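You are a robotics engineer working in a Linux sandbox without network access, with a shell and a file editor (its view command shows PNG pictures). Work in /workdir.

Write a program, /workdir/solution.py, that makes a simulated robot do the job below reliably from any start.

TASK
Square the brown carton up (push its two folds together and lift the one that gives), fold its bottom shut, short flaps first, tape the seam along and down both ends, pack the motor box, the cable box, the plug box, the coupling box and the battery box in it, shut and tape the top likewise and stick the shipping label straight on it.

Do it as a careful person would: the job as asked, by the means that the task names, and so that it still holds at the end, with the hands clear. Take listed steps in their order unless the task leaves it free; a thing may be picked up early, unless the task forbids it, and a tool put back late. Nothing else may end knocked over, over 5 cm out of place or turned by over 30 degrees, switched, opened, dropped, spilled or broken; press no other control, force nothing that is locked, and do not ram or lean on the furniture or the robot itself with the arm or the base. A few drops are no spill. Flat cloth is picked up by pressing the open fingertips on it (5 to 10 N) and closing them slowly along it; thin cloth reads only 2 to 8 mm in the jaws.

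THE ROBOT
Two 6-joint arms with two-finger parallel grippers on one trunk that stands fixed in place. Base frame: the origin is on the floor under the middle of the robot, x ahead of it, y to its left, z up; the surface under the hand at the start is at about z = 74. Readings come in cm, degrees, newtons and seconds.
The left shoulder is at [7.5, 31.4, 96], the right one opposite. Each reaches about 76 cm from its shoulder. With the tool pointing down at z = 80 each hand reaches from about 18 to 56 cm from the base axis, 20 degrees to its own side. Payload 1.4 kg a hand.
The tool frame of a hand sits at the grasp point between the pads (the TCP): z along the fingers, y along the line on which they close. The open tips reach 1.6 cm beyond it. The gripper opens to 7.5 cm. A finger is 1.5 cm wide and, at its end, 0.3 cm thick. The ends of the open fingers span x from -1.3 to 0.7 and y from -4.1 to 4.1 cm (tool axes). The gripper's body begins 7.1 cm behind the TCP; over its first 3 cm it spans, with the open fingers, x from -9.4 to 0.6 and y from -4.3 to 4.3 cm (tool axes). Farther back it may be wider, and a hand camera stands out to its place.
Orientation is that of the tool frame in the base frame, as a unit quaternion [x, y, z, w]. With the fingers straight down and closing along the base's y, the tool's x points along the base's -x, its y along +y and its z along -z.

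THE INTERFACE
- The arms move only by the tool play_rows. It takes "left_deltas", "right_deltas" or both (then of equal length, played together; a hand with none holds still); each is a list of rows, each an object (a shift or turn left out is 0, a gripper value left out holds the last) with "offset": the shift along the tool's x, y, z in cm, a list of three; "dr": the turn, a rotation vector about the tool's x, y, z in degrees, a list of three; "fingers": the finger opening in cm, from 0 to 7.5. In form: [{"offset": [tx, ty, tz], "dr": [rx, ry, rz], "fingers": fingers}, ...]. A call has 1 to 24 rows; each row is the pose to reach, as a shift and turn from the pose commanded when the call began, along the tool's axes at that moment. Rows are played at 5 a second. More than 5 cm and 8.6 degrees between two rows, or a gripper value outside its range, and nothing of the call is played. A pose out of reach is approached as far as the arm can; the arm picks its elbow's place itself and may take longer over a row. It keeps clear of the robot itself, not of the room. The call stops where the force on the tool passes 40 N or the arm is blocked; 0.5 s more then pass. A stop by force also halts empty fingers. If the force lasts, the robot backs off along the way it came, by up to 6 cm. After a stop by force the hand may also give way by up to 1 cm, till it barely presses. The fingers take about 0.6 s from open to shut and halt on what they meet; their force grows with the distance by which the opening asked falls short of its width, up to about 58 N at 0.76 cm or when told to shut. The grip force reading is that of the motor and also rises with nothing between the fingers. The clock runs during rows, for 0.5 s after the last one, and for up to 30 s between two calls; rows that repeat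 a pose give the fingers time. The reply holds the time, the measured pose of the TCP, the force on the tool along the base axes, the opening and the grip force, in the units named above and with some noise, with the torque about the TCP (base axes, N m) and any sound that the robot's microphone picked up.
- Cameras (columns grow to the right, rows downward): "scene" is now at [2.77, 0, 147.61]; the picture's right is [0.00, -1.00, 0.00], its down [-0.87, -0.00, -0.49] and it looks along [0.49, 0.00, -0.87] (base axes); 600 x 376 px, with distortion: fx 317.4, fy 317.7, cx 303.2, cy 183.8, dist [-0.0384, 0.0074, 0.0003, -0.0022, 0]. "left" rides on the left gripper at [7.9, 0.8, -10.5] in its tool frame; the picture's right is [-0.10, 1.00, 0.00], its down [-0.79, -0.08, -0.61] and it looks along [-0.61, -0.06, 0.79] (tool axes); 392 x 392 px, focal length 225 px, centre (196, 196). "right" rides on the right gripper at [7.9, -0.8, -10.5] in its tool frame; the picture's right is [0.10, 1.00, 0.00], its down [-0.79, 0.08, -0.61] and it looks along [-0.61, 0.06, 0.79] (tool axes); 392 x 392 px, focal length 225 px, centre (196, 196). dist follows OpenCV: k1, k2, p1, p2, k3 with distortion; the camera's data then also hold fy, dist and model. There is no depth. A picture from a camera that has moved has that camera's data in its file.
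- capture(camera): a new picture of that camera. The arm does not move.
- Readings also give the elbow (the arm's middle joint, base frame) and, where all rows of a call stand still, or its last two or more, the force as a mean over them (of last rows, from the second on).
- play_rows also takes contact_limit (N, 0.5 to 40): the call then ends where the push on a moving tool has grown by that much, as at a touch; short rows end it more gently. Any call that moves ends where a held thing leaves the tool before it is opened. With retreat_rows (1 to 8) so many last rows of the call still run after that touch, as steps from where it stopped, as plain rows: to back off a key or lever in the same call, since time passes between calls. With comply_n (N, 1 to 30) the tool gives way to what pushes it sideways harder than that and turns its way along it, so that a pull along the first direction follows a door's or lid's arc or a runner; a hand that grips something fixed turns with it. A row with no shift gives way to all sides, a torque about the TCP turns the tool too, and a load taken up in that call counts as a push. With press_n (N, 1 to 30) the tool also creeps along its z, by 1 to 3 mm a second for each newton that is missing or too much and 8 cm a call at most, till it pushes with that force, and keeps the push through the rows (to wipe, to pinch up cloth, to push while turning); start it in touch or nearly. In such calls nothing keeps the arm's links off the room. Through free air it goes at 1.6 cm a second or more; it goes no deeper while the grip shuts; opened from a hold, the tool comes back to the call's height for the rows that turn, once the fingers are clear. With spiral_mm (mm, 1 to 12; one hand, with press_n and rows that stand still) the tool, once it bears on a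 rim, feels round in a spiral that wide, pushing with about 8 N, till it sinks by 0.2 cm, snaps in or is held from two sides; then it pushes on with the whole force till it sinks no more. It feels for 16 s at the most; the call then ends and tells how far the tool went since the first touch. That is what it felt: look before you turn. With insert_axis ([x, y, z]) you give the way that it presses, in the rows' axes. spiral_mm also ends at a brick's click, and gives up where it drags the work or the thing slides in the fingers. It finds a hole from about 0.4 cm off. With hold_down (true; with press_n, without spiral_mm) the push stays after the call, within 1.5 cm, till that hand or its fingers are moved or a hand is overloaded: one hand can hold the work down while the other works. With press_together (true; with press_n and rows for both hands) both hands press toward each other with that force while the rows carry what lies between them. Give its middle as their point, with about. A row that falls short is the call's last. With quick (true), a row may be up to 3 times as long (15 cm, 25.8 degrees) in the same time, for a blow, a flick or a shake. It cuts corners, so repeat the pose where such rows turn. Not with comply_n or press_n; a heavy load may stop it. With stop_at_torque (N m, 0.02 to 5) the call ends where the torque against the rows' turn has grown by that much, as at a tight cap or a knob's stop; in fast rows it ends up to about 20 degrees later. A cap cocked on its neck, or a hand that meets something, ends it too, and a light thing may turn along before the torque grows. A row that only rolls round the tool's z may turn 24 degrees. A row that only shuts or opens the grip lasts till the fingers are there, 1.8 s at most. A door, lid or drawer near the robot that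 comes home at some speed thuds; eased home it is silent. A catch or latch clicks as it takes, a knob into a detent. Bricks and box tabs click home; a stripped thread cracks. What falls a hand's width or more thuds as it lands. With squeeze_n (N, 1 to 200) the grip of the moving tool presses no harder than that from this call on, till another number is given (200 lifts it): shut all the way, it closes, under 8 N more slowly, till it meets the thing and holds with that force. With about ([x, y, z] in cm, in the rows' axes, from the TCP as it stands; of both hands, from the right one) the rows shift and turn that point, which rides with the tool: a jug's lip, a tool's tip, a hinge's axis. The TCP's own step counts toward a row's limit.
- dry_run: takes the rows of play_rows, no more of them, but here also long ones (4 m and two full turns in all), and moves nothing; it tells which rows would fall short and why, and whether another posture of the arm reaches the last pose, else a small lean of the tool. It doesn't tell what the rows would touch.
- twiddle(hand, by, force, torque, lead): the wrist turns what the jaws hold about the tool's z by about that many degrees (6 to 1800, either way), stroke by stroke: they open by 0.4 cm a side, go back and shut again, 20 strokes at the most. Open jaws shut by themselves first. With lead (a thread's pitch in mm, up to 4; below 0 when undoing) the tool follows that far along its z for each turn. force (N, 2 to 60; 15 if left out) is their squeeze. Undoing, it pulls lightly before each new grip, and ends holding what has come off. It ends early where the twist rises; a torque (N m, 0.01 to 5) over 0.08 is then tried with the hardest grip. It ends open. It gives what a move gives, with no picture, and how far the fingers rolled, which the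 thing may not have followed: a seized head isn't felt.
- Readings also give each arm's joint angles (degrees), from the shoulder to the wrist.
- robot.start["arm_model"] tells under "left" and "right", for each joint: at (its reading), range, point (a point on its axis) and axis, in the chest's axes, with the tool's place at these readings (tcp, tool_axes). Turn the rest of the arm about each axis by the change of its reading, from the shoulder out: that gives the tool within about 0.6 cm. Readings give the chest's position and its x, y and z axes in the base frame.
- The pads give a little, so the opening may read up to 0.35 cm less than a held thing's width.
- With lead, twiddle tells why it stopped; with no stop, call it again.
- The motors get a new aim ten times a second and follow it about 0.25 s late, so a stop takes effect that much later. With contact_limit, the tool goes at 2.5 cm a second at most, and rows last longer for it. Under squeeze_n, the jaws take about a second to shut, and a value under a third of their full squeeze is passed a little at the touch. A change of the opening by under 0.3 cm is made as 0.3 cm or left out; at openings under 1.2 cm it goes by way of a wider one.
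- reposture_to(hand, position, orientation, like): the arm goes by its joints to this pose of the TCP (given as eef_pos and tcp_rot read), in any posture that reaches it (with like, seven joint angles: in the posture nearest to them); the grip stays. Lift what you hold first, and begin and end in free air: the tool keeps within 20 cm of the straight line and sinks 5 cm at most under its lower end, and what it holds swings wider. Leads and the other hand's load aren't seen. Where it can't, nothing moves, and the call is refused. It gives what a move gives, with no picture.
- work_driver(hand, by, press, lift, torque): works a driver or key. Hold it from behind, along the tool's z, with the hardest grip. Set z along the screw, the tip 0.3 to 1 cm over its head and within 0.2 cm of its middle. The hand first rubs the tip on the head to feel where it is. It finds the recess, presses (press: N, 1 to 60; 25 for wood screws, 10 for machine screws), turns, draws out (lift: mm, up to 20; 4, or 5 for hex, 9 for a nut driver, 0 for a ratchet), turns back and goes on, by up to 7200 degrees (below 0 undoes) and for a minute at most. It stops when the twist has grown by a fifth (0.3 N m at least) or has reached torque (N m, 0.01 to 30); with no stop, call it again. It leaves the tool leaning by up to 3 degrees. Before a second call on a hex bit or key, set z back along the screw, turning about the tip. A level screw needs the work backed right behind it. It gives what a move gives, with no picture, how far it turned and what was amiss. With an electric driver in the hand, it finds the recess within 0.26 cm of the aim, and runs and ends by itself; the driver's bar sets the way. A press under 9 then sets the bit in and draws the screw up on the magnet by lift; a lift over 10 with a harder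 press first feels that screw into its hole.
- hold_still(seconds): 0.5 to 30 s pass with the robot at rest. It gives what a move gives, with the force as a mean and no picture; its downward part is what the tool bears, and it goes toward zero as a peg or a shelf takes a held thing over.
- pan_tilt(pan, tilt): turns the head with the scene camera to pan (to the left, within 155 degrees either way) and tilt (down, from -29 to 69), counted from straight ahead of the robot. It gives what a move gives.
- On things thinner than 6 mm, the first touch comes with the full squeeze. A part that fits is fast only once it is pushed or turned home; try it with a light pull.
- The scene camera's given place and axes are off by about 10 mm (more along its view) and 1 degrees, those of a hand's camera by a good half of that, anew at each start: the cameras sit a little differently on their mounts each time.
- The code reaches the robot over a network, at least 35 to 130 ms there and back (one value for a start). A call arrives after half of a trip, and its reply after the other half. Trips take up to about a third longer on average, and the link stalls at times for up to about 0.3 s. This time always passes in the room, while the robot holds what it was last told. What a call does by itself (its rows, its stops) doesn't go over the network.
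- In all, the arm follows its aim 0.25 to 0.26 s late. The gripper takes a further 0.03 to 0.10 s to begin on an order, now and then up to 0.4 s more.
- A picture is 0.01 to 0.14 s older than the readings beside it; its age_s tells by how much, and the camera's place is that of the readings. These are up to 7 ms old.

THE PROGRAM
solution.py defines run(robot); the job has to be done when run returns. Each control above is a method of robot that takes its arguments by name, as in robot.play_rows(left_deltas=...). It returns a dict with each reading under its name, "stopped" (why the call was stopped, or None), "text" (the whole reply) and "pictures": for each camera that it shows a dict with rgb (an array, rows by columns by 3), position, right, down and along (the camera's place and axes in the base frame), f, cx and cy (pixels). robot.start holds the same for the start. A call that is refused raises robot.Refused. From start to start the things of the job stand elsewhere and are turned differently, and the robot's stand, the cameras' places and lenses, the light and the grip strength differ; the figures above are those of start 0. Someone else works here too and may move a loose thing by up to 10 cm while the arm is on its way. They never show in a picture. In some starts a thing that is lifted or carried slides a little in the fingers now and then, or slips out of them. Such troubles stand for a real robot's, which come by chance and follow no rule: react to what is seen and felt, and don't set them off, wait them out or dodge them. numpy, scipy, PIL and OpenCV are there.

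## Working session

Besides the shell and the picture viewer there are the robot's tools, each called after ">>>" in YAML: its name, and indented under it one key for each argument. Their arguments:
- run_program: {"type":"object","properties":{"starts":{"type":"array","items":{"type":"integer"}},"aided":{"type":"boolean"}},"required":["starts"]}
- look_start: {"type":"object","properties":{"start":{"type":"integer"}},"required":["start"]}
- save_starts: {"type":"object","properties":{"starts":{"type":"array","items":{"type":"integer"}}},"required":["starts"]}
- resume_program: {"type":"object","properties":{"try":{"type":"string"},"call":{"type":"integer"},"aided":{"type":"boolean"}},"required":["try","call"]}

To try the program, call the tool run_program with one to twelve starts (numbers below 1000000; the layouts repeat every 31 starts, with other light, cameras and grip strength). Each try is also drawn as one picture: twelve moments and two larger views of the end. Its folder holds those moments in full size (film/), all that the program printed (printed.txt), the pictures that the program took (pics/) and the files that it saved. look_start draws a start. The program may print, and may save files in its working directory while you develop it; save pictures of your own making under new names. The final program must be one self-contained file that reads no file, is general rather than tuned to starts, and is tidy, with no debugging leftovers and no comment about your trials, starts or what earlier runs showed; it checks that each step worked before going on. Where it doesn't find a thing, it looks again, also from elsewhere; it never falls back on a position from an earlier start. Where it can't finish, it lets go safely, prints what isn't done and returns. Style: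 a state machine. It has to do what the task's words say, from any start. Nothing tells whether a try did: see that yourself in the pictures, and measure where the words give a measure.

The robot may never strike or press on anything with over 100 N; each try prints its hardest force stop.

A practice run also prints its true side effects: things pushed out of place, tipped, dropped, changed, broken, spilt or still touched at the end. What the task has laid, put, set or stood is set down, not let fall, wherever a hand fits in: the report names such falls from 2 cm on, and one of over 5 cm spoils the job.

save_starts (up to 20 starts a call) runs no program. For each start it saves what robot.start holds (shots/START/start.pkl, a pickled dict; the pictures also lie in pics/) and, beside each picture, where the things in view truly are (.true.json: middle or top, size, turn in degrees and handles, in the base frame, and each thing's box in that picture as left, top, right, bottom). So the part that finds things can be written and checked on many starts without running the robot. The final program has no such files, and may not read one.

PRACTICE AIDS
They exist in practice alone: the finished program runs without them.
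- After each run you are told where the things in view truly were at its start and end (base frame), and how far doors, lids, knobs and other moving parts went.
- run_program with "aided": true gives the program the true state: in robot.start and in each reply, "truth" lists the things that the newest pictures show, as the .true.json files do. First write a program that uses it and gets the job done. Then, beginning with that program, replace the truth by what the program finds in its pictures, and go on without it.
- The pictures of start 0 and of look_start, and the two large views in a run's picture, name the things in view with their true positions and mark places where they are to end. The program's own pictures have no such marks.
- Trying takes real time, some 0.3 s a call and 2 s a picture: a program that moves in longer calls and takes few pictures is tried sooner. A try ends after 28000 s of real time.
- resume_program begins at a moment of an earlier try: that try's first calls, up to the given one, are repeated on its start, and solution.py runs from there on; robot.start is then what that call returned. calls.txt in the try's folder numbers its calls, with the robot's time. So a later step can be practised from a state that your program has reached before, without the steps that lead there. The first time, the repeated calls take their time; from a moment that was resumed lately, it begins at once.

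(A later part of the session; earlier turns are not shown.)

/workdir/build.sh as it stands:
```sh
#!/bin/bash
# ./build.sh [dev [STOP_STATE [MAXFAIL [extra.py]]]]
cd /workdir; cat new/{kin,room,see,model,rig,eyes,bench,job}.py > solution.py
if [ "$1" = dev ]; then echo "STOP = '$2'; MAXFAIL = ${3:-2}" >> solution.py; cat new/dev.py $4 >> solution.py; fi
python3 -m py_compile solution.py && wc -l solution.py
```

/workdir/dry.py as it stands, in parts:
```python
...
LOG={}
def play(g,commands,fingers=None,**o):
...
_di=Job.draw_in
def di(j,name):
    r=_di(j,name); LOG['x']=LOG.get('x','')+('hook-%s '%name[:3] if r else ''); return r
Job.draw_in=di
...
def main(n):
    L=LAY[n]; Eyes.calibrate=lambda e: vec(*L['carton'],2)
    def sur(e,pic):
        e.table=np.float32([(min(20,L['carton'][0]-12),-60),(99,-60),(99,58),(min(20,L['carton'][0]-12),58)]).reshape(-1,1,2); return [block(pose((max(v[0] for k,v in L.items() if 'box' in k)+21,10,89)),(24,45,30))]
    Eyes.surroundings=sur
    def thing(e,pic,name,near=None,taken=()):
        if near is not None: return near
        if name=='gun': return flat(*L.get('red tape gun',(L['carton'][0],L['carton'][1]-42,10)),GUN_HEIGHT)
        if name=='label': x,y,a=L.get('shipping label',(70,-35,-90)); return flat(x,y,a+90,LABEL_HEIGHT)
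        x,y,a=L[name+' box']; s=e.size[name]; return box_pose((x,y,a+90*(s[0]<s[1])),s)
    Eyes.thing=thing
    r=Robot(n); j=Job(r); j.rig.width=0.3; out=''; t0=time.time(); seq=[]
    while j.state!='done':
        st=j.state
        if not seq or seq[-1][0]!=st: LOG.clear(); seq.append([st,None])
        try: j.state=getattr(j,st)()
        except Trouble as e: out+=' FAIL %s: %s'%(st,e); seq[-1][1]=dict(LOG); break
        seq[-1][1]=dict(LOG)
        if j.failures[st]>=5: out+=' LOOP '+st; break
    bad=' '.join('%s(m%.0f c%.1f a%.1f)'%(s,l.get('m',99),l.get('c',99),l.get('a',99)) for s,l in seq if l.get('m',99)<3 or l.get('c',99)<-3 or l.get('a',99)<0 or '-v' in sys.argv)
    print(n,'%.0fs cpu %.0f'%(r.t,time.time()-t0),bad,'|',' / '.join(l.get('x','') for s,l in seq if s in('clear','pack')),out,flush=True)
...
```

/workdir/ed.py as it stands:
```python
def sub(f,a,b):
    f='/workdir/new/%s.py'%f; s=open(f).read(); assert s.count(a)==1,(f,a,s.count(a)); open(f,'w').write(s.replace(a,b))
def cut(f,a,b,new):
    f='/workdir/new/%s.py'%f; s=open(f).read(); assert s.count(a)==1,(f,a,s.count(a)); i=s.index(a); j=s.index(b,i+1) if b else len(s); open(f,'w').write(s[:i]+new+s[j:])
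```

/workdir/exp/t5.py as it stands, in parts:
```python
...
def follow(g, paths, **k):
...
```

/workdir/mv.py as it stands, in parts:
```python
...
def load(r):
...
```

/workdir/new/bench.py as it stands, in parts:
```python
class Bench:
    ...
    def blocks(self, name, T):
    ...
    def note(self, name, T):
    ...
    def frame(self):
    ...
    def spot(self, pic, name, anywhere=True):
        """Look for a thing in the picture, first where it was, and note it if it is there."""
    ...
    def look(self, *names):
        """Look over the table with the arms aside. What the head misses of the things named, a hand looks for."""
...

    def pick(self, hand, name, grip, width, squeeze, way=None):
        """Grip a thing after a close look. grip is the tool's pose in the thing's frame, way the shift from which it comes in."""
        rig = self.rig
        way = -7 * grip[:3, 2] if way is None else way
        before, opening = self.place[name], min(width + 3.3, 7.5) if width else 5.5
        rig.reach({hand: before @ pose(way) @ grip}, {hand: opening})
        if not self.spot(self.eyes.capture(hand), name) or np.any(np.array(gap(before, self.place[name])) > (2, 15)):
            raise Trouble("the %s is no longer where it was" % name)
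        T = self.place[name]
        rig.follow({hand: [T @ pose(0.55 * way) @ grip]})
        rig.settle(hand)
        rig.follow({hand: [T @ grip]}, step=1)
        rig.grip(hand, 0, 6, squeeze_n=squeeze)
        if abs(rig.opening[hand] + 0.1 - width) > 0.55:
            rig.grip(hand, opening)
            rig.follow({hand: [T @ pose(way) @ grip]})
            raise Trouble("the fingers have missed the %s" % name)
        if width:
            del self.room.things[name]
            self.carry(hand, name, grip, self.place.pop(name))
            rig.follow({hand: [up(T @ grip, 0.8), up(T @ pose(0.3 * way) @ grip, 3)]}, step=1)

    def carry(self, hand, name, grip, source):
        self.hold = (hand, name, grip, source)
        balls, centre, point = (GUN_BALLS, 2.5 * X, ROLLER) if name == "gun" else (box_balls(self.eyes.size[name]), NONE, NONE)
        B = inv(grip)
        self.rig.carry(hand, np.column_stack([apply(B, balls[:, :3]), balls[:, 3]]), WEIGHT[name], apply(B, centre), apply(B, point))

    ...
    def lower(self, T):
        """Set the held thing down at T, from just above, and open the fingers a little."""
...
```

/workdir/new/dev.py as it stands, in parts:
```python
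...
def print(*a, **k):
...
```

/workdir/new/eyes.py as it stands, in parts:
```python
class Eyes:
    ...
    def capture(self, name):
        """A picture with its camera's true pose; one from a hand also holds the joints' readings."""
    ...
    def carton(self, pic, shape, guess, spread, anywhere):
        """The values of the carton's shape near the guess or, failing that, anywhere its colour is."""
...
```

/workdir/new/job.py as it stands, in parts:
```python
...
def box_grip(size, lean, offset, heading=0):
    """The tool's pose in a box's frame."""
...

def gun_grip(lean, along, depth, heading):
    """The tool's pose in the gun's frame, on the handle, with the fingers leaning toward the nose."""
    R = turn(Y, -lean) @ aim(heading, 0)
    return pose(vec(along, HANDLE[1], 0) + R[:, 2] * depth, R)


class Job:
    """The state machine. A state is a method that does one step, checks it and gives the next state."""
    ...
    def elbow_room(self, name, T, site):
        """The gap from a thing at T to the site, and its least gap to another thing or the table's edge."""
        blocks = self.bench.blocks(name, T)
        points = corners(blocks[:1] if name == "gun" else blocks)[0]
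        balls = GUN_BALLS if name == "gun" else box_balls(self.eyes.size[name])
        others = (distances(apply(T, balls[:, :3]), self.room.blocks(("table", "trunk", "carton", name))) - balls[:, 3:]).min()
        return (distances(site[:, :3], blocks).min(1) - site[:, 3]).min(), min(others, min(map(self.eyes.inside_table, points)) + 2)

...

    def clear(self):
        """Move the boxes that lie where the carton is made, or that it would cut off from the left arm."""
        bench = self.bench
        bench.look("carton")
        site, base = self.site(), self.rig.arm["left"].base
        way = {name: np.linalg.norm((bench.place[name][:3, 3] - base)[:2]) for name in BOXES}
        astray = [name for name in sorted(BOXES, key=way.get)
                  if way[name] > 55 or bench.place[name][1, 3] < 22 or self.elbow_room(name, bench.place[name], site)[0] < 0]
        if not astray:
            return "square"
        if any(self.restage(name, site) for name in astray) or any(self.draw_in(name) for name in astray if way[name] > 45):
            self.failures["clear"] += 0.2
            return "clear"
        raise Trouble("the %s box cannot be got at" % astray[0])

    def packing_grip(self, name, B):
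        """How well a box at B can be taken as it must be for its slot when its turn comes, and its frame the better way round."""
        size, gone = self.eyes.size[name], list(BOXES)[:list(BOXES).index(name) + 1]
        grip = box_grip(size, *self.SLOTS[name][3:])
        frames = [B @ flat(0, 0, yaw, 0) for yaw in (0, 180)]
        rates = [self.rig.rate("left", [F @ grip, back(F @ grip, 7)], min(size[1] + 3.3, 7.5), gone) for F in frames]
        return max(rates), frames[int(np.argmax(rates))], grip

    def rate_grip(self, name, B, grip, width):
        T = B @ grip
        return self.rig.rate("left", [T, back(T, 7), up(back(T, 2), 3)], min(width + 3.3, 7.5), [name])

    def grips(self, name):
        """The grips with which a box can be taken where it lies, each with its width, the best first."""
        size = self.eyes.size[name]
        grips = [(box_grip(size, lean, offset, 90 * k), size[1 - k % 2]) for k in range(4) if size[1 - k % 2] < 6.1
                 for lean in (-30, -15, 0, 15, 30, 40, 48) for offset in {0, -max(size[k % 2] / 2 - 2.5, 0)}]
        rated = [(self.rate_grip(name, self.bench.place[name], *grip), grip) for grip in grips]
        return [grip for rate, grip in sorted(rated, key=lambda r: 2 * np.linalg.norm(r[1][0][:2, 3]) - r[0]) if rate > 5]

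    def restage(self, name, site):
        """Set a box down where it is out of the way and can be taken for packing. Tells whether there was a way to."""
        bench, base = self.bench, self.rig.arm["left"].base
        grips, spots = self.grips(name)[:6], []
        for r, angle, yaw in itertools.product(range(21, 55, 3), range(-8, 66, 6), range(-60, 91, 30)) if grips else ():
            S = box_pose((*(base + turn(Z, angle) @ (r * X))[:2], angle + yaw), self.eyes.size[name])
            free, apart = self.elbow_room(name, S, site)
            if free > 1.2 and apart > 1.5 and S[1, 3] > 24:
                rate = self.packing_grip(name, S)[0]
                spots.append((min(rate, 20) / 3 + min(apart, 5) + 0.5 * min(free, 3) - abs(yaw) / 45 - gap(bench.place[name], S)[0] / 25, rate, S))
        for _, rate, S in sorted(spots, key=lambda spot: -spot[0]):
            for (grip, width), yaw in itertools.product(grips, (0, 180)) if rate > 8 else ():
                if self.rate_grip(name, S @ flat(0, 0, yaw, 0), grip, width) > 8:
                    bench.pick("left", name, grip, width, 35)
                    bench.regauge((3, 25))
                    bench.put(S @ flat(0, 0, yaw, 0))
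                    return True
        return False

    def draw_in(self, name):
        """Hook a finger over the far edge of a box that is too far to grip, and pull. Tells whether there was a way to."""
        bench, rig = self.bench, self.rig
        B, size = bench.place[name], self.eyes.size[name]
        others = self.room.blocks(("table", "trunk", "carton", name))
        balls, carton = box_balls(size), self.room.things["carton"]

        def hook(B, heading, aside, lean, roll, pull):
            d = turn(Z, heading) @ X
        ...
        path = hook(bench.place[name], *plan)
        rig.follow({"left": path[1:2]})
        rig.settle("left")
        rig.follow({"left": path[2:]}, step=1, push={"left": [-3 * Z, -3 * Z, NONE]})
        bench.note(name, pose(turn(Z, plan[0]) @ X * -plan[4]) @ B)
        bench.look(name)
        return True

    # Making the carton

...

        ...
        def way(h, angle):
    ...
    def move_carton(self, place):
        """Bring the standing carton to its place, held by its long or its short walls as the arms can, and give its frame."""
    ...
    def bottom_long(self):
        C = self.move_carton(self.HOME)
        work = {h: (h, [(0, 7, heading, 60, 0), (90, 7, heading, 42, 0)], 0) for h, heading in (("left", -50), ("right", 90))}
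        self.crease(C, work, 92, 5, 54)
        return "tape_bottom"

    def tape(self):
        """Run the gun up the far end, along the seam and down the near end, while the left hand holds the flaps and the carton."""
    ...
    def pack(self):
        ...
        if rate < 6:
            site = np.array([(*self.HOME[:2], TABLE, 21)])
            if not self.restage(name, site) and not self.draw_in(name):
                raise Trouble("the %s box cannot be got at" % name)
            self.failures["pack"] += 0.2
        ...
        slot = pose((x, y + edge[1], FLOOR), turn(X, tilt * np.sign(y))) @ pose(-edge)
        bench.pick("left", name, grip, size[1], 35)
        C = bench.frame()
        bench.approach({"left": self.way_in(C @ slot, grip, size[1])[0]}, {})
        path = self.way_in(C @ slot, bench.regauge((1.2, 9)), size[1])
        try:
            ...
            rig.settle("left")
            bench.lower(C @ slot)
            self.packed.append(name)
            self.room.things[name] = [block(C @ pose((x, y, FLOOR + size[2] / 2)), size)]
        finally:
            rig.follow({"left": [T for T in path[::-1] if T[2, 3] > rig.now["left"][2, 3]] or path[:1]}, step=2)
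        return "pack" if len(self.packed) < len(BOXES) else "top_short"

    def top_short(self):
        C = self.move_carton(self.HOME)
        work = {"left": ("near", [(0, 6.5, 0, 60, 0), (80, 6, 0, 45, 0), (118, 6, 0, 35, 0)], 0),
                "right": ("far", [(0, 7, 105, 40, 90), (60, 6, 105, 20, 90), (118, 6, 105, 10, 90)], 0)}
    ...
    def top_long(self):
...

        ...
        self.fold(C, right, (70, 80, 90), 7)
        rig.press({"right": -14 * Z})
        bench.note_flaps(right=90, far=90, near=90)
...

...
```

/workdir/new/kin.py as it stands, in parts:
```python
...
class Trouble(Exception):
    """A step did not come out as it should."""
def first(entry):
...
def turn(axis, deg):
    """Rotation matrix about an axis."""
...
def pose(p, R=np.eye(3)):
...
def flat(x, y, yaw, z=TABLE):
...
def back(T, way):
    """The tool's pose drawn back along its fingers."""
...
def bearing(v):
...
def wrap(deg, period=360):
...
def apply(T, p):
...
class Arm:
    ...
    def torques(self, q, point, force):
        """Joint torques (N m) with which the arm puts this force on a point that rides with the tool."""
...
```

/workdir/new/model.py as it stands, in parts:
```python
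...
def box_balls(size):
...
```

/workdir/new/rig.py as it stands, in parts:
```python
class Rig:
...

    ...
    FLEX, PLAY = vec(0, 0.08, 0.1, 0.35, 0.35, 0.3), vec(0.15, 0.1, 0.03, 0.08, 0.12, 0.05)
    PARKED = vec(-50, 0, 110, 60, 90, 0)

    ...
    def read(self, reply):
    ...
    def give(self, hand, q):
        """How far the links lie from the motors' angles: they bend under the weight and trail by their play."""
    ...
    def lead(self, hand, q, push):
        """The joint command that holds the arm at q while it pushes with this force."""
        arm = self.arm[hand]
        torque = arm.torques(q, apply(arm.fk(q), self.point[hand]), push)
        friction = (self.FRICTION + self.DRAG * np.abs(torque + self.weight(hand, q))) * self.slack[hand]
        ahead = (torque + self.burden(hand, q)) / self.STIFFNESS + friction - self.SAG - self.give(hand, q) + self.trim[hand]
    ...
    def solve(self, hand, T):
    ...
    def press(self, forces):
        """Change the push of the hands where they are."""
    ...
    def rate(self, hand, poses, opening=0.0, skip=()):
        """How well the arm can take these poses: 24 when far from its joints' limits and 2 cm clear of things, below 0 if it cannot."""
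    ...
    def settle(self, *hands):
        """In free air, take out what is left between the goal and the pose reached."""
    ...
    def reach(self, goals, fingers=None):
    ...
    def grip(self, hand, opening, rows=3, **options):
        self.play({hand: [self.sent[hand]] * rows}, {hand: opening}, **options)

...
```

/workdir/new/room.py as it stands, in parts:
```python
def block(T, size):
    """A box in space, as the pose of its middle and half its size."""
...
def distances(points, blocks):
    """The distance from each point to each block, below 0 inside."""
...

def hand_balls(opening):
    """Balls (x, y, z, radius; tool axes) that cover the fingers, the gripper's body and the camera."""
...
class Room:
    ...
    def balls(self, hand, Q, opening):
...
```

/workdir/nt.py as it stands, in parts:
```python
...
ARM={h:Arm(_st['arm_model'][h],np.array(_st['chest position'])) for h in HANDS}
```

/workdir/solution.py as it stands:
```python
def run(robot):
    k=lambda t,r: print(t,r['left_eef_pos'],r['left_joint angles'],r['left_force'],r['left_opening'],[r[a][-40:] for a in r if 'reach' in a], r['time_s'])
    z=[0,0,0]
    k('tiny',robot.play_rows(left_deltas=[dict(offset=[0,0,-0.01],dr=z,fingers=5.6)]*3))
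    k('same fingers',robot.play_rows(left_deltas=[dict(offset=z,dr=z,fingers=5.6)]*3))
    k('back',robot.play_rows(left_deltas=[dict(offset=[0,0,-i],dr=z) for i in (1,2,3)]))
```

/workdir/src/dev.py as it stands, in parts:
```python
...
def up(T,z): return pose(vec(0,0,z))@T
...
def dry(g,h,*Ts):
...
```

>>> resume_program:
  try: "080_start32"
  call: 342

```text
start 32: the program ran to its end; ended at 628 s after 3 calls; force stops 0; side effects: pk carton left bottom is still touched; picture: runs/087_start32/film.png
truly, at the start (base frame, cm): brown carton middle [32.0, 8.1, 74.2], turned -65.0 degrees; motor box middle [36.8, 47.3, 76.1], turned 42.0 degrees; brown carton inside top [28.0, 6.2, 82.8], turned -65.0 degrees; cable box middle [59.9, 19.9, 75.8], turned 18.0 degrees; plug box middle [49.3, 43.7, 75.6], turned 51.0 degrees; coupling box middle [38.1, 34.2, 76.0], turned -124.0 degrees; battery box middle [47.3, 25.8, 75.3], turned -122.0 degrees; shipping label middle [64.1, -33.0, 81.5], turned -90.0 degrees; brown carton front bottom flap middle [23.5, 4.1, 74.2], turned to 0.0 degrees (shut 90.0, open 0.0); brown carton left bottom flap middle [22.4, 7.5, 74.9], turned to 0.0 degrees (shut 90.0, open 0.0); brown carton back bottom flap middle [30.7, -11.3, 75.2], turned to 0.0 degrees (shut 90.0, open 0.0); brown carton left wall middle [30.5, 11.3, 74.9], turned to 2.0 degrees (shut 90.0, open 0.0); brown carton back wall middle [39.2, -7.3, 75.2], turned to 178.0 degrees (shut 90.0, open 0.0); brown carton left top flap middle [38.7, 15.1, 74.9], turned to 0.0 degrees (shut 90.0, open 0.0); brown carton front top flap middle [40.5, 12.1, 74.2], turned to 0.0 degrees (shut 90.0, open 0.0); brown carton back top flap middle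 [47.7, -3.3, 75.2], turned to 0.0 degrees (shut 90.0, open 0.0)
truly, at the end (base frame, cm): brown carton middle [38.6, -6.9, 79.2], turned 144.0 degrees; motor box middle [43.3, 6.5, 76.8], turned -39.0 degrees; brown carton inside top [43.7, 0.1, 74.8], turned 144.0 degrees; cable box middle [37.3, -0.1, 76.5], turned -34.0 degrees; plug box middle [52.1, 0.2, 76.3], turned -36.0 degrees; shipping label middle [64.1, -33.0, 81.5], turned -90.0 degrees; brown carton left bottom flap middle [49.7, -4.4, 74.5], turned to 89.8 degrees (shut 90.0, open 0.0); brown carton back bottom flap middle [45.7, 4.0, 74.2], turned to 90.0 degrees (shut 90.0, open 0.0); brown carton back wall middle [48.2, 7.5, 79.2], turned to 92.3 degrees (shut 90.0, open 0.0); brown carton left wall middle [53.3, -6.8, 79.2], turned to 87.7 degrees (shut 90.0, open 0.0); brown carton front bottom flap middle [41.1, -3.4, 74.2], turned to 90.1 degrees (shut 90.0, open 0.0); brown carton back top flap middle [48.2, 7.5, 88.6], turned to 0.8 degrees (shut 90.0, open 0.0); brown carton left top flap middle [53.3, -6.8, 88.2], turned to 0.0 degrees (shut 90.0, open 0.0); brown carton right bottom flap middle [37.1, 5.0, 74.5], turned to 89.8 degrees (shut 90.0, open 0.0); brown carton front top flap middle [38.6, -7.0, 88.6], turned to -0.2 degrees (shut 90.0, open 0.0); brown carton right wall middle [33.5, 7.4, 79.2], turned to 87.7 degrees (shut 90.0, open 0.0)
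truly, parts that move: brown carton front bottom flap turns from 90 (shut) to 0 (open) degrees: 0 at the start, 0 to 90.1 on the way, 90.1 at the end; brown carton left bottom flap turns from 90 (shut) to 0 (open) degrees: 0 at the start, 0 to 89.8 on the way, 89.8 at the end; brown carton back bottom flap turns from 90 (shut) to 0 (open) degrees: 0 at the start, 0 to 90.1 on the way, 90 at the end; brown carton left wall turns from 90 (shut) to 0 (open) degrees: 2 at the start, 2 to 87.7 on the way, 87.7 at the end; brown carton back wall turns from 90 (shut) to 0 (open) degrees: 178 at the start, 92.3 to 178 on the way, 92.3 at the end; brown carton left top flap turns from 90 (shut) to 0 (open) degrees: 0 at the start, 0 to 0 on the way, 0 at the end; brown carton front top flap turns from 90 (shut) to 0 (open) degrees: 0 at the start, -0.2 to 0 on the way, -0.2 at the end; brown carton back top flap turns from 90 (shut) to 0 (open) degrees: 0 at the start, 0 to 0.8 on the way, 0.8 at the end
tiny [51.28, -0.68, 78.16] [40.6, 52.0, 0.0, 82.8, 9.1, 109.5, -8.0] [0.2, -1.9, 4.3] 5.68 [] 625.3
same fingers [51.28, -0.68, 78.15] [40.5, 52.0, 0.0, 82.9, 9.1, 109.5, -8.0] [0.3, -1.2, 5.8] 5.68 [] 626.5
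back [50.09, -0.17, 78.34] [40.9, 49.4, 0.0, 87.5, 7.2, 109.5, -7.8] [8.0, -5.0, -0.8] 5.65 [] 627.6
```

```bash
cd /workdir
python3 - <<'E'
from ed import *
sub('rig','''        self.play({hand: [self.sent[hand]] * rows}, {hand: opening}, **options)''','''        """The arm is told to move by a hair: told to stand still as it lets go, the robot would drop the command's lead."""
        self.play({hand: [self.sent[hand] + 0.02] * rows}, {hand: opening}, **options)''')
sub('rig','''        """The joint command that holds the arm at q while it pushes with this force."""
        arm = self.arm[hand]
        torque = arm.torques(q, apply(arm.fk(q), self.point[hand]), push)
''','''        """The joint command that holds the arm at q while it pushes with this force, or with as much as the joints are let to give."""
        arm = self.arm[hand]
        torque = arm.torques(q, apply(arm.fk(q), self.point[hand]), push)
        torque /= max(1, np.abs(torque / self.STIFFNESS).max() / self.MOST_GIVE)
''')
sub('rig','''    PARKED =''','''    MOST_GIVE = 9.0
    PARKED =''')
sub('job','rig.press({"right": -14 * Z})','rig.press({"right": -12 * Z})')
E
cat > s42.py <<'E'
from nt import *
LAY=pickle.load(open('layouts.pkl','rb'))
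base=ARM['left'].base
for n in range(20):
    L=LAY[n]; s='%2d carton(%.0f %.0f %.0f) '%(n,*L['carton'])
    for name in BOXES:
        x,y,a=L[name+' box']; d=vec(x,y)-base[:2]; r=np.linalg.norm(d)
        if r>57: s+=' %s(%.0f %.0f r%.0f a%.0f)'%(name[:3],x,y,r,wrap(a-bearing(d),180))
    print(s)
E
python3 s42.py
```

```text
 0 carton(35 5 14)  plu(62 7 r60 a-13)
 1 carton(32 8 25) 
 2 carton(39 -1 -4)  plu(66 19 r61 a-48) cou(61 7 r59 a49)
 3 carton(43 1 26)  cou(73 -1 r74 a-38) bat(64 15 r60 a71)
 4 carton(49 -5 -14)  cab(72 4 r71 a8) plu(72 19 r66 a23)
 5 carton(46 -4 18)  bat(66 10 r63 a69)
 6 carton(40 -5 -21) 
 7 carton(50 11 -15)  plu(71 36 r65 a87) cou(72 18 r67 a-68) bat(64 27 r58 a-47)
 8 carton(39 7 -16)  cab(68 26 r62 a-80) plu(59 -5 r64 a26)
 9 carton(38 -6 -29)  bat(59 7 r58 a6)
10 carton(44 1 -9) 
11 carton(49 4 0)  cab(74 13 r70 a63) bat(65 38 r60 a84)
12 carton(47 -1 -29) 
13 carton(39 14 0)  bat(60 5 r60 a-34)
14 carton(44 8 0)  plu(66 16 r62 a86) cou(64 25 r58 a-6)
15 carton(38 -3 14) 
16 carton(42 -7 3)  plu(68 14 r64 a-11) bat(72 4 r70 a45)
17 carton(39 8 0)  cab(61 12 r58 a-16) bat(65 28 r59 a-25)
18 carton(49 11 12)  plu(66 29 r60 a28) bat(72 11 r69 a19)
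19 carton(44 6 0)  plu(66 8 r64 a28) bat(64 30 r58 a-82)
```

```bash
cd /workdir && sed -n '/stage_gun/,/square/p' runs/080_start33/log.txt | grep -v "gun(\|carton" | cut -c1-110; echo; sed -n '/stage_gun/,/square/p' runs/080_start35/log.txt | grep -v "gun(\|carton" | cut -c1-110
```

```text
[60 t=110] stage_gun cpu9
[79 t=139] clear cpu11
   82H cabl(38 25 104)e(0.9 -0.2 -0.2 -0) q0.96
   87 held cable [-0.5  0.  -0.1] [0.5 0.7 0.6] q0.63
[96 t=166] clear cpu13
   98s cabl(30 27 -39)e(0.9 -0.4 -0.0 -1) q0.84
   100H batt(64 30 -2)e(1.8 -0.2 -0.3 -1) q0.98
   108 held battery [-0.5  0.  -0.3] [ 0.  -6.2  0. ] q0.79
[119 t=200] clear cpu16
   121s batt(59 33 3)e(0.8 -0.7 -0.0 -2) q0.88
   126H coup(62 7 115)e(1.5 0.2 -0.4 -1) q0.81
   133 held coupling [-0.2  0.  -0.3] [ 0.  -1.  -0.1] q0.55
[141 t=238] clear cpu18
   143s coup(49 42 17)e(0.9 -0.6 -0.0 0) q0.90
   145H plug(67 19 122)e(1.8 -0.3 -0.4 -0) q0.61
   152s plug(57 20 124)e(0.6 -0.6 -0.0 1) q0.78
[153 t=263] clear cpu20
   156H plug(57 20 123)e(1.3 -0.7 -0.4 -0) q0.83
   161 held plug [-0.1  0.  -0. ] [ 0.2 -1.5 -0.7] q0.82
[169 t=290] clear cpu22
   171s plug(51 53 -150)e(0.9 -0.6 -0.0 2) q0.77
[172 t=295] square cpu23

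[59 t=98] stage_gun cpu9
[81 t=129] clear cpu11
   87H coup(45 16 109)e(0.8 0.6 -0.4 1) q0.92
   95 held coupling [ 0.1 -0.  -0.3] [-0.  -1.7  0.3] q0.77
[103 t=160] clear cpu13
   105s coup(39 28 179)e(0.7 0.4 -0.0 1) q0.81
   110H batt(61 21 74)e(0.9 0.9 -0.4 0) q0.96
   115 held battery [ 0.1 -0.  -0.7] [ 0.1 -9.9  0.2] q0.75
[126 t=194] clear cpu15
   128s batt(41 40 16)e(0.5 0.3 -0.0 0) q0.79
   132H plug(73 21 14)e(1.1 1.2 -0.5 -0) q0.78
   140 held plug [-0.4 -0.1 -1. ] [  0.2 -15.4   0.2] q0.43
[151 t=232] clear cpu17
   153s plug(58 44 -13)e(0.2 0.4 -0.0 1) q0.79
   159H cabl(73 5 166)e(1.2 0.9 -0.6 -0) q0.88
[170 t=263] clear cpu18
   171s cabl(72 5 168)e(0.6 0.9 -0.0 2) q0.77
   177H cabl(73 5 166)e(1.1 1.0 -0.5 0) q0.87
   185s cabl(66 10 164)e(0.7 0.8 -0.0 2) q0.75
[186 t=291] clear cpu20
   192H moto(53 32 144)e(0.6 0.7 -0.4 1) q0.99
   198 held motor [-0.  -0.  -0.7] [-0.5 -0.7  0.2] q0.99
[206 t=318] clear cpu22
   208s moto(43 49 178)e(0.3 0.1 0.1 0) q0.65
   213H cabl(66 10 162)e(1.2 0.9 -0.5 0) q0.98
   220 held cable [-0.1 -0.1 -0.4] [0.2 6.4 0.1] q0.67
[228 t=351] clear cpu24
   230s cabl(52 33 -145)e(0.5 0.4 -0.0 1) q0.82
[231 t=356] square cpu24
```

```bash
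cd /workdir && python3 - <<'E'
from ed import *
sub('job','''def gun_grip(''','''def box_grips(size, leans):
    """The grips that fit a box, each with its width."""
    return [(box_grip(size, lean, offset, 90 * k), size[1 - k % 2]) for k in range(4) if size[1 - k % 2] < 6.1
            for lean in leans for offset in {0, -max(size[k % 2] / 2 - 2.5, 0)}]


def gun_grip(''')
cut('job','    def clear(self','    def packing_grip','''    def clear(self):
        """Move the boxes that lie where the carton is made, or that it would cut off from the left arm."""
        bench = self.bench
        bench.look("carton")
        site = self.site()
        needed = [name for name in BOXES if self.elbow_room(name, bench.place[name], site)[0] < 0]
        far = [name for name in BOXES if self.distance(name) > 55 or bench.place[name][1, 3] < 22]
        if self.rearrange({*needed, *far}, BOXES, site):
            self.failures["clear"] += 0.2
            return "clear"
        if needed:
            raise Trouble("the %s box cannot be got at" % needed[0])
        return "square"

    def distance(self, name):
        return np.linalg.norm((self.bench.place[name][:3, 3] - self.rig.arm["left"].base)[:2])

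    def rearrange(self, astray, loose, site):
        """Move one of the boxes astray, or a loose one that is in their way. Tells whether there was a way to."""
        place = self.bench.place
        drawings = {name: self.drawing(name) for name in sorted(astray, key=self.distance) if self.spare_reach(name, place[name]) < 6}
        drawings = {name: drawing for name, drawing in drawings.items() if drawing}
        for name in sorted(loose, key=self.distance):
            lanes = [lane for other, (*_, lane) in drawings.items() if other != name]
            if name in astray or any(self.elbow_room(name, place[name], lane)[0] < 0 for lane in lanes):
                if self.restage(name, np.vstack([site] + lanes)):
                    return True
        for name, (path, goal, lane) in drawings.items():
            if distances(lane[:, :3], self.room.blocks(("table", "trunk", "carton", name))).min(1).__sub__(lane[:, 3]).min() > -0.8:
                self.draw_in(name, path, goal)
                return True
        return False

''')
cut('job','    def grips(self','    def restage','''    def spare_reach(self, name, B):
        return max(self.rig.arm["left"].ik(B @ grip)[1] for grip, _ in box_grips(self.eyes.size[name], (15, 32, 48)))

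    def grips(self, name):
        """The grips with which a box can be taken where it lies, each with its width, the best first."""
        grips = box_grips(self.eyes.size[name], (-30, -15, 0, 15, 32, 40, 48))
        rated = [(self.rate_grip(name, self.bench.place[name], *grip), grip) for grip in grips]
        return [grip for rate, grip in sorted(rated, key=lambda r: 2 * np.linalg.norm(r[1][0][:2, 3]) - r[0]) if rate > 5]

''')
cut('job','    def draw_in(self','    # Making the carton','''    def route(self, name, veer, steps):
        """The poses of a box that is drawn toward the left arm, veering for the first steps, till it can be gripped or meets the carton."""
        route, points = [self.bench.place[name]], box_balls(self.eyes.size[name])[:, :3]
        least = min(distances(apply(route[0], points), self.room.things["carton"]).min() - 0.1, 1.3)
        while len(route) < 14 and self.spare_reach(name, route[-1]) < 16:
            heading = bearing(route[-1][:3, 3] - self.rig.arm["left"].base) + veer * (len(route) <= steps)
            B = pose(turn(Z, heading) @ X * -2) @ route[-1]
            if distances(apply(B, points), self.room.things["carton"]).min() < least:
                break
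            route.append(B)
        return route

    def drawing(self, name):
        """How a finger hooked over its far edge draws a box nearer: the hand's poses, the box's last, and balls that cover their lane."""
        rig, size = self.rig, self.eyes.size[name]
        routes = [(self.route(name, veer, steps), veer) for veer, steps in [(0, 0), *itertools.product((-20, -40, -55), (2, 4, 7, 13))]]
        route, veer = max(routes, key=lambda r: min(self.spare_reach(name, r[0][-1]), 16) - len(r[0]) + r[1] / 30)
        B = route[0]

        def hook(off, aside, lean, roll):
            heading = bearing(B[:3, 3] - rig.arm["left"].base) + off
            d = turn(Z, heading) @ X
            start, run = aside * np.cross(Z, d) @ B[:3, :2], d @ B[:3, :2]
            edge = ((vec(*size[:2]) / 2 - start * np.sign(run)) / (np.abs(run) + 1e-6)).min()
            p = aside * np.cross(Z, d) + d * (edge + 0.7) + Z * (size[2] / 2 - 0.7 * cos(lean) / sin(lean))
            points = [B[:3, 3] + 3 * Z - d, B[:3, 3] + Z] + [T[:3, 3] for T in route] + [route[-1][:3, 3] + 4 * Z]
            path = [tip(p + point, aim(heading, lean, roll)) for point in points]
            rates = [min(rig.rate("left", path, 0, skip), 14) for skip in (BOXES, [name])]
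            return rates[0] > 2, rates[0] + 0.3 * rates[1] - 2 * abs(aside) - lean / 5 - abs(off - veer / 2) / 10, path
        hands = [(45, 0), *itertools.product((55, 62, 68), (90, -90))]
        fit, _, path = max((hook(off, aside, *hand) for off in (0, -15, 15, -30) for aside in (0, -1, 1, -1.8, 1.8) for hand in hands),
                           key=lambda hook: hook[:2])
        if not fit or len(route) < 2:
            return None
        centres, radii = self.room.balls("left", np.array([rig.solve("left", T) for T in path]), 0)
        lane = [np.column_stack([row, radii + 1]) for row in centres]
        lane += [np.column_stack([apply(T, box_balls(size)[:, :3]), box_balls(size)[:, 3] + 1.2]) for T in route[1:]]
        return path, route[-1], np.vstack(lane)

    def draw_in(self, name, path, goal):
        bench, rig = self.bench, self.rig
        before = bench.place[name]
        rig.reach({"left": path[0]}, {"left": 0})
        bench.confirm("left", name)
        path = [bench.place[name] @ inv(before) @ T for T in path]
        rig.follow({"left": path[1:2]})
        rig.settle("left")
        rig.follow({"left": path[2:]}, step=1, push={"left": [-3 * Z] * (len(path) - 3) + [NONE]})
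        bench.note(name, goal)

''')
sub('job','''            if distances(lane[:, :3], self.room.blocks(("table", "trunk", "carton", name))).min(1).__sub__(lane[:, 3]).min() > -0.8:''',
'''            if leeway(lane, self.room.blocks(("table", "trunk", "carton", name))) > -0.9:''')
sub('room','''def hand_balls''','''def leeway(balls, blocks):
    """The least gap between balls (x, y, z, radius) and blocks."""
    return (distances(balls[:, :3], blocks) - balls[:, 3:]).min()


def placed(T, balls, swell=0.0):
    return np.column_stack([apply(T, balls[:, :3]), balls[:, 3] + swell])


def hand_balls''')
sub('job','''        lane += [np.column_stack([apply(T, box_balls(size)[:, :3]), box_balls(size)[:, 3] + 1.2]) for T in route[1:]]
        return path, route[-1], np.vstack(lane)''','''        return path, route[-1], np.vstack(lane + [placed(T, box_balls(size), 1.2) for T in route[1:]])''')
sub('job','''        others = (distances(apply(T, balls[:, :3]), self.room.blocks(("table", "trunk", "carton", name))) - balls[:, 3:]).min()
        return (distances(site[:, :3], blocks).min(1) - site[:, 3]).min(), min(others, min(map(self.eyes.inside_table, points)) + 2)''',
'''        others = leeway(placed(T, balls), self.room.blocks(("table", "trunk", "carton", name)))
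        return leeway(site, blocks), min(others, min(map(self.eyes.inside_table, points)) + 2)''')
sub('bench','''np.column_stack([apply(B, balls[:, :3]), balls[:, 3]])''','placed(B, balls)')
sub('bench','''        before, opening = self.place[name], min(width + 3.3, 7.5) if width else 5.5
        rig.reach({hand: before @ pose(way) @ grip}, {hand: opening})
        if not self.spot(self.eyes.capture(hand), name) or np.any(np.array(gap(before, self.place[name])) > (2, 15)):
            raise Trouble("the %s is no longer where it was" % name)
        T = self.place[name]
''','''        opening = min(width + 3.3, 7.5) if width else 5.5
        rig.reach({hand: self.place[name] @ pose(way) @ grip}, {hand: opening})
        T = self.confirm(hand, name)
''')
sub('bench','''    def pick(self''','''    def confirm(self, hand, name):
        """The pose of a thing as a hand sees it from near by; it must still be about where it was."""
        before = self.place[name]
        if not self.spot(self.eyes.capture(hand), name) or np.any(np.array(gap(before, self.place[name])) > (2, 15)):
            raise Trouble("the %s is no longer where it was" % name)
        return self.place[name]

    def pick(self''')
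sub('job','''            site = np.array([(*self.HOME[:2], TABLE, 21)])
            if not self.restage(name, site) and not self.draw_in(name):
''','''            if not self.rearrange([name], BOXES.keys() - self.packed, np.array([(*self.HOME[:2], TABLE, 21)])):
''')
sub('job','''        self.move_carton(self.HOME)
        if name not in bench.seen:
            bench.look(name)
''','''        C = self.move_carton(self.HOME)
        if name not in bench.seen:
            bench.look(name)
        if np.all(np.abs(apply(inv(C), bench.place[name][:3, 3])[:2]) < (12, 8.5)):
            return self.note_packed(name, bench.place.pop(name))
''')
sub('job','''        bench.pick("left", name, grip, size[1], 35)
        C = bench.frame()
''','''        bench.pick("left", name, grip, size[1], 35)
''')
sub('job','''            bench.lower(C @ slot)
            self.packed.append(name)
            self.room.things[name] = [block(C @ pose((x, y, FLOOR + size[2] / 2)), size)]
        finally:
            rig.follow({"left": [T for T in path[::-1] if T[2, 3] > rig.now["left"][2, 3]] or path[:1]}, step=2)
        return "pack" if len(self.packed) < len(BOXES) else "top_short"
''','''            bench.lower(C @ slot)
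        finally:
            rig.follow({"left": [T for T in path[::-1] if T[2, 3] > rig.now["left"][2, 3]] or path[:1]}, step=2)
        return self.note_packed(name, C @ pose((x, y, FLOOR + size[2] / 2)))

    def note_packed(self, name, B):
        self.packed.append(name)
        self.room.things[name] = [block(B, self.eyes.size[name])]
        return "pack" if len(self.packed) < len(BOXES) else "top_short"
''')
s=open('dry.py').read()
s=s.replace('''def di(j,name):
    r=_di(j,name); LOG['x']=LOG.get('x','')+('hook-%s '%name[:3] if r else ''); return r''','''def di(j,name,path,goal):
    LOG['x']=LOG.get('x','')+'hook-%s(%d) '%(name[:3],2*len(path)-8); _di(j,name,path,goal)''')
s=s.replace("while j.state!='done':","while j.state!='done' and not ('-c' in sys.argv and j.state=='square'):")
open('dry.py','w').write(s)
E
cat > dr.sh <<'E'
#!/bin/bash
# dr.sh "layouts" flags
L=($1); A=(); B=(); for i in "${!L[@]}"; do if ((i%2)); then B+=(${L[$i]}); else A+=(${L[$i]}); fi; done
OMP_NUM_THREADS=1 python3 dry.py ${A[@]} $2 > /tmp/dry0.txt 2>&1 & OMP_NUM_THREADS=1 python3 dry.py ${B[@]} $2 > /tmp/dry1.txt 2>&1; wait
cat /tmp/dry0.txt /tmp/dry1.txt | (grep -q Traceback /tmp/dry[01].txt && tail -20 || sort -n) | cut -c1-220
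E
chmod +x dr.sh; ./build.sh; ./dr.sh "2 3 7 8 11 14 16 18"
```

```text
1816 solution.py
2 411s cpu 12  | cab bat cou  / mot cab   FAIL pack: the plug box cannot be got at
3 857s cpu 28  | plu mot bat hook-cab(4) hook-cou(10) cou  / mot cab cab plu cou bat  
7 85s cpu 4  | bat hook-plu(14) hook-cou(2)   FAIL clear: the coupling box cannot be got at
8 822s cpu 28  | mot bat plu hook-cab(10) cab  / mot cab plu cou bat  
11 120s cpu 6  | cou plu bat hook-cab(12)   FAIL clear: the cable box cannot be got at
14 785s cpu 18  | cou hook-plu(12) plu  / mot cab cab plu cou bat  
16 793s cpu 20  | mot plu hook-bat(8) bat  / mot cab plu cou bat  
18 783s cpu 19  | mot plu hook-bat(4)  / mot cab plu cou bat bat  
```

```bash
cd /workdir && cat > s43.py <<'E'
from dry import *
_re=Job.rearrange
def re(j,astray,loose,site):
    r=_re(j,astray,loose,site)
    if not r:
        for n in astray:
            B=j.bench.place[n]; G=box_grips(j.eyes.size[n],(-30,-15,0,15,32,40,48))
            print('  ',j.state,n,B[:2,3],'spare %.0f'%j.spare_reach(n,B),sorted([(round(float(j.rate_grip(n,B,*g))),round(float(ARM['left'].ik(B@g[0])[1])),round(math.degrees(math.acos(-g[0][2,2])))) for g in G])[-4:], j.drawing(n) is not None,{k:v[:2,3].round() for k,v in j.bench.place.items() if k in BOXES})
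    return r
Job.rearrange=re
sys.argv.append('-c')
for n in (2,7,11,3,18): main(n)
E
python3 s43.py
```

```text
   clear plug [65.6 19. ] spare 33 [(-21, 28, 48), (-19, 33, 48), (2, 9, 40), (2, 14, 40)] False {'motor': array([37., 40.]), 'plug': array([66., 19.]), 'cable': array([30., 27.]), 'battery': array([60., 34.]), 'coupling': array([49., 42.])}
2 101s cpu 4  | cab bat cou  
   clear coupling [70.43 18.84] spare 20 [(-138, -38, 15), (-136, -36, 32), (-107, -7, 40), (2, 20, 48)] False {'motor': array([31., 48.]), 'cable': array([43., 48.]), 'plug': array([57., 35.]), 'coupling': array([70., 19.]), 'battery': array([56., 50.])}
7 85s cpu 4  | bat hook-plu(14) hook-cou(2)   FAIL clear: the coupling box cannot be got at
   clear cable [66.36 22.63] spare 16 [(-1, 16, 48), (0, 7, 48), (2, 1, 30), (3, 3, 40)] False {'motor': array([43., 31.]), 'cable': array([66., 23.]), 'coupling': array([52., 43.]), 'plug': array([40., 48.]), 'battery': array([60., 34.])}
11 120s cpu 5  | cou plu bat hook-cab(12)   FAIL clear: the cable box cannot be got at
3 164s cpu 8  | plu mot bat hook-cab(4) hook-cou(10) cou  
   clear battery [68.65 12.29] spare 30 [(-102, -2, 40), (-4, 26, 48), (-4, 30, 48), (3, 3, 40)] False {'cable': array([37., 38.]), 'coupling': array([50., 47.]), 'battery': array([69., 12.]), 'motor': array([29., 49.]), 'plug': array([59., 39.])}
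18 91s cpu 4  | mot plu hook-bat(4)  
```

```bash
cd /workdir && python3 - <<'E'
from ed import *
cut('job','    def rearrange(self','    def packing_grip','''    def rearrange(self, astray, loose, site):
        """Move one of the boxes astray, or a loose one that lies in the hand's lane to them. Tells whether there was a way to."""
        place, lanes, drawings = self.bench.place, {}, {}
        for name in sorted(astray, key=self.distance):
            grips = self.grips(name, [name]) or self.grips(name, BOXES)
            if grips:
                lanes[name] = self.lane([back(place[name] @ grips[0][0], way) for way in (0, 3.5, 7)], 7.5)
            elif drawing := self.drawing(name):
                path, route = drawings[name] = drawing
                lanes[name] = np.vstack([self.lane(path, 0)] + [placed(B, box_balls(self.eyes.size[name]), 1.2) for B in route[1:]])
        for name in sorted(loose, key=self.distance):
            others = [lane for other, lane in lanes.items() if other != name]
            if name in astray or any(self.elbow_room(name, place[name], lane)[0] < 0 for lane in others):
                if self.restage(name, np.vstack([site] + others)):
                    return True
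        for name, (path, route) in drawings.items():
            if leeway(lanes[name], self.room.blocks(("table", "trunk", "carton", name))) > -0.9:
                self.draw_in(name, path, route[-1])
                return True
        return any(self.restage(name, site) for name in sorted(astray, key=self.distance))

    def lane(self, path, opening):
        centres, radii = self.room.balls("left", np.array([self.rig.solve("left", T) for T in path]), opening)
        return np.vstack([np.column_stack([row, radii + 1]) for row in centres])

''')
cut('job','    def rate_grip(self','    def restage','''    def rate_grip(self, B, grip, width, skip):
        T = B @ grip
        return self.rig.rate("left", [T, back(T, 7), up(back(T, 2), 3)], min(width + 3.3, 7.5), skip)

    def spare_reach(self, name, B):
        return max(self.rig.arm["left"].ik(B @ grip)[1] for grip, _ in box_grips(self.eyes.size[name], (15, 30, 40)))

    def grips(self, name, skip):
        """The grips with which a box can be taken where it lies, each with its width, the best first."""
        grips = box_grips(self.eyes.size[name], (-30, -15, 0, 15, 30, 40, 45))
        rated = [(self.rate_grip(self.bench.place[name], *grip, skip), grip) for grip in grips]
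        return [grip for rate, grip in sorted(rated, key=lambda r: 2 * np.linalg.norm(r[1][0][:2, 3]) - r[0]) if rate > 5]

''')
sub('job','self.grips(name)[:6]','self.grips(name, [name])[:6]')
sub('job','self.rate_grip(name, S @ flat(0, 0, yaw, 0), grip, width) > 8','self.rate_grip(S @ flat(0, 0, yaw, 0), grip, width, [name]) > 8')
sub('job','while len(route) < 14 and self.spare_reach(name, route[-1]) < 16:','while len(route) < 3 or len(route) < 14 and self.spare_reach(name, route[-1]) < 16:')
cut('job','        if not fit or len(route) < 2:','    def draw_in','''        return (path, route) if fit and len(route) > 1 else None

''')
sub('job',"the hand's poses, the box's last, and balls that cover their lane.","the hand's poses and the box's.")
E
./build.sh; ./dr.sh "$(seq 0 19)"
```

```text
1821 solution.py
0 796s cpu 22  | mot cab bat plu  / mot cab plu cou bat  
1 736s cpu 18  | cou cab  / mot cab plu cou bat  
2 790s cpu 19  | cab bat cou plu  / mot cab plu cou bat  
3 856s cpu 30  | plu mot bat hook-cab(4) hook-cou(14) cou  / mot cab cab plu cou bat  
4 817s cpu 22  | cou bat plu hook-cab(4) cab  / mot cab plu cou bat  
5 768s cpu 29  | plu cou bat  / mot cab plu cou bat  
6 796s cpu 23  | mot cou bat plu  / mot cab plu cou bat  
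7 802s cpu 23  | bat hook-plu(14) hook-cou(6) cou  / mot cab plu plu cou bat  
8 820s cpu 25  | mot bat plu hook-cab(10) cab  / mot cab plu cou bat  
9 801s cpu 25  | cou cab bat  / mot cab plu plu cou bat  
10 773s cpu 21  | cab cou bat  / mot cab plu cou bat  
11 816s cpu 25  | cou plu bat hook-cab(14) cab  / mot cab plu cou bat  
12 818s cpu 29 square(m1 c2.3 a18.9) | mot bat plu  / mot cab cab plu cou cou bat  
13 724s cpu 20  | bat  / mot cab plu cou bat  
14 785s cpu 23  | cou hook-plu(12) plu  / mot cab cab plu cou bat  
15 806s cpu 31 tape_bottom(m22 c-3.5 a0.5) tape_top(m22 c-3.5 a1.2) | cab plu  / mot mot cab plu cou bat bat  
16 795s cpu 20  | mot plu hook-bat(10) bat  / mot cab plu cou bat  
17 767s cpu 24  | cou cab bat  / mot cab plu cou bat  
18 783s cpu 21  | mot plu hook-bat(6) bat  / mot cab plu cou bat  
19 761s cpu 19  | cou bat plu  / mot cab plu cou bat  
```

```bash
cd /workdir && ./build.sh dev none 3
```

```text
1951 solution.py
```

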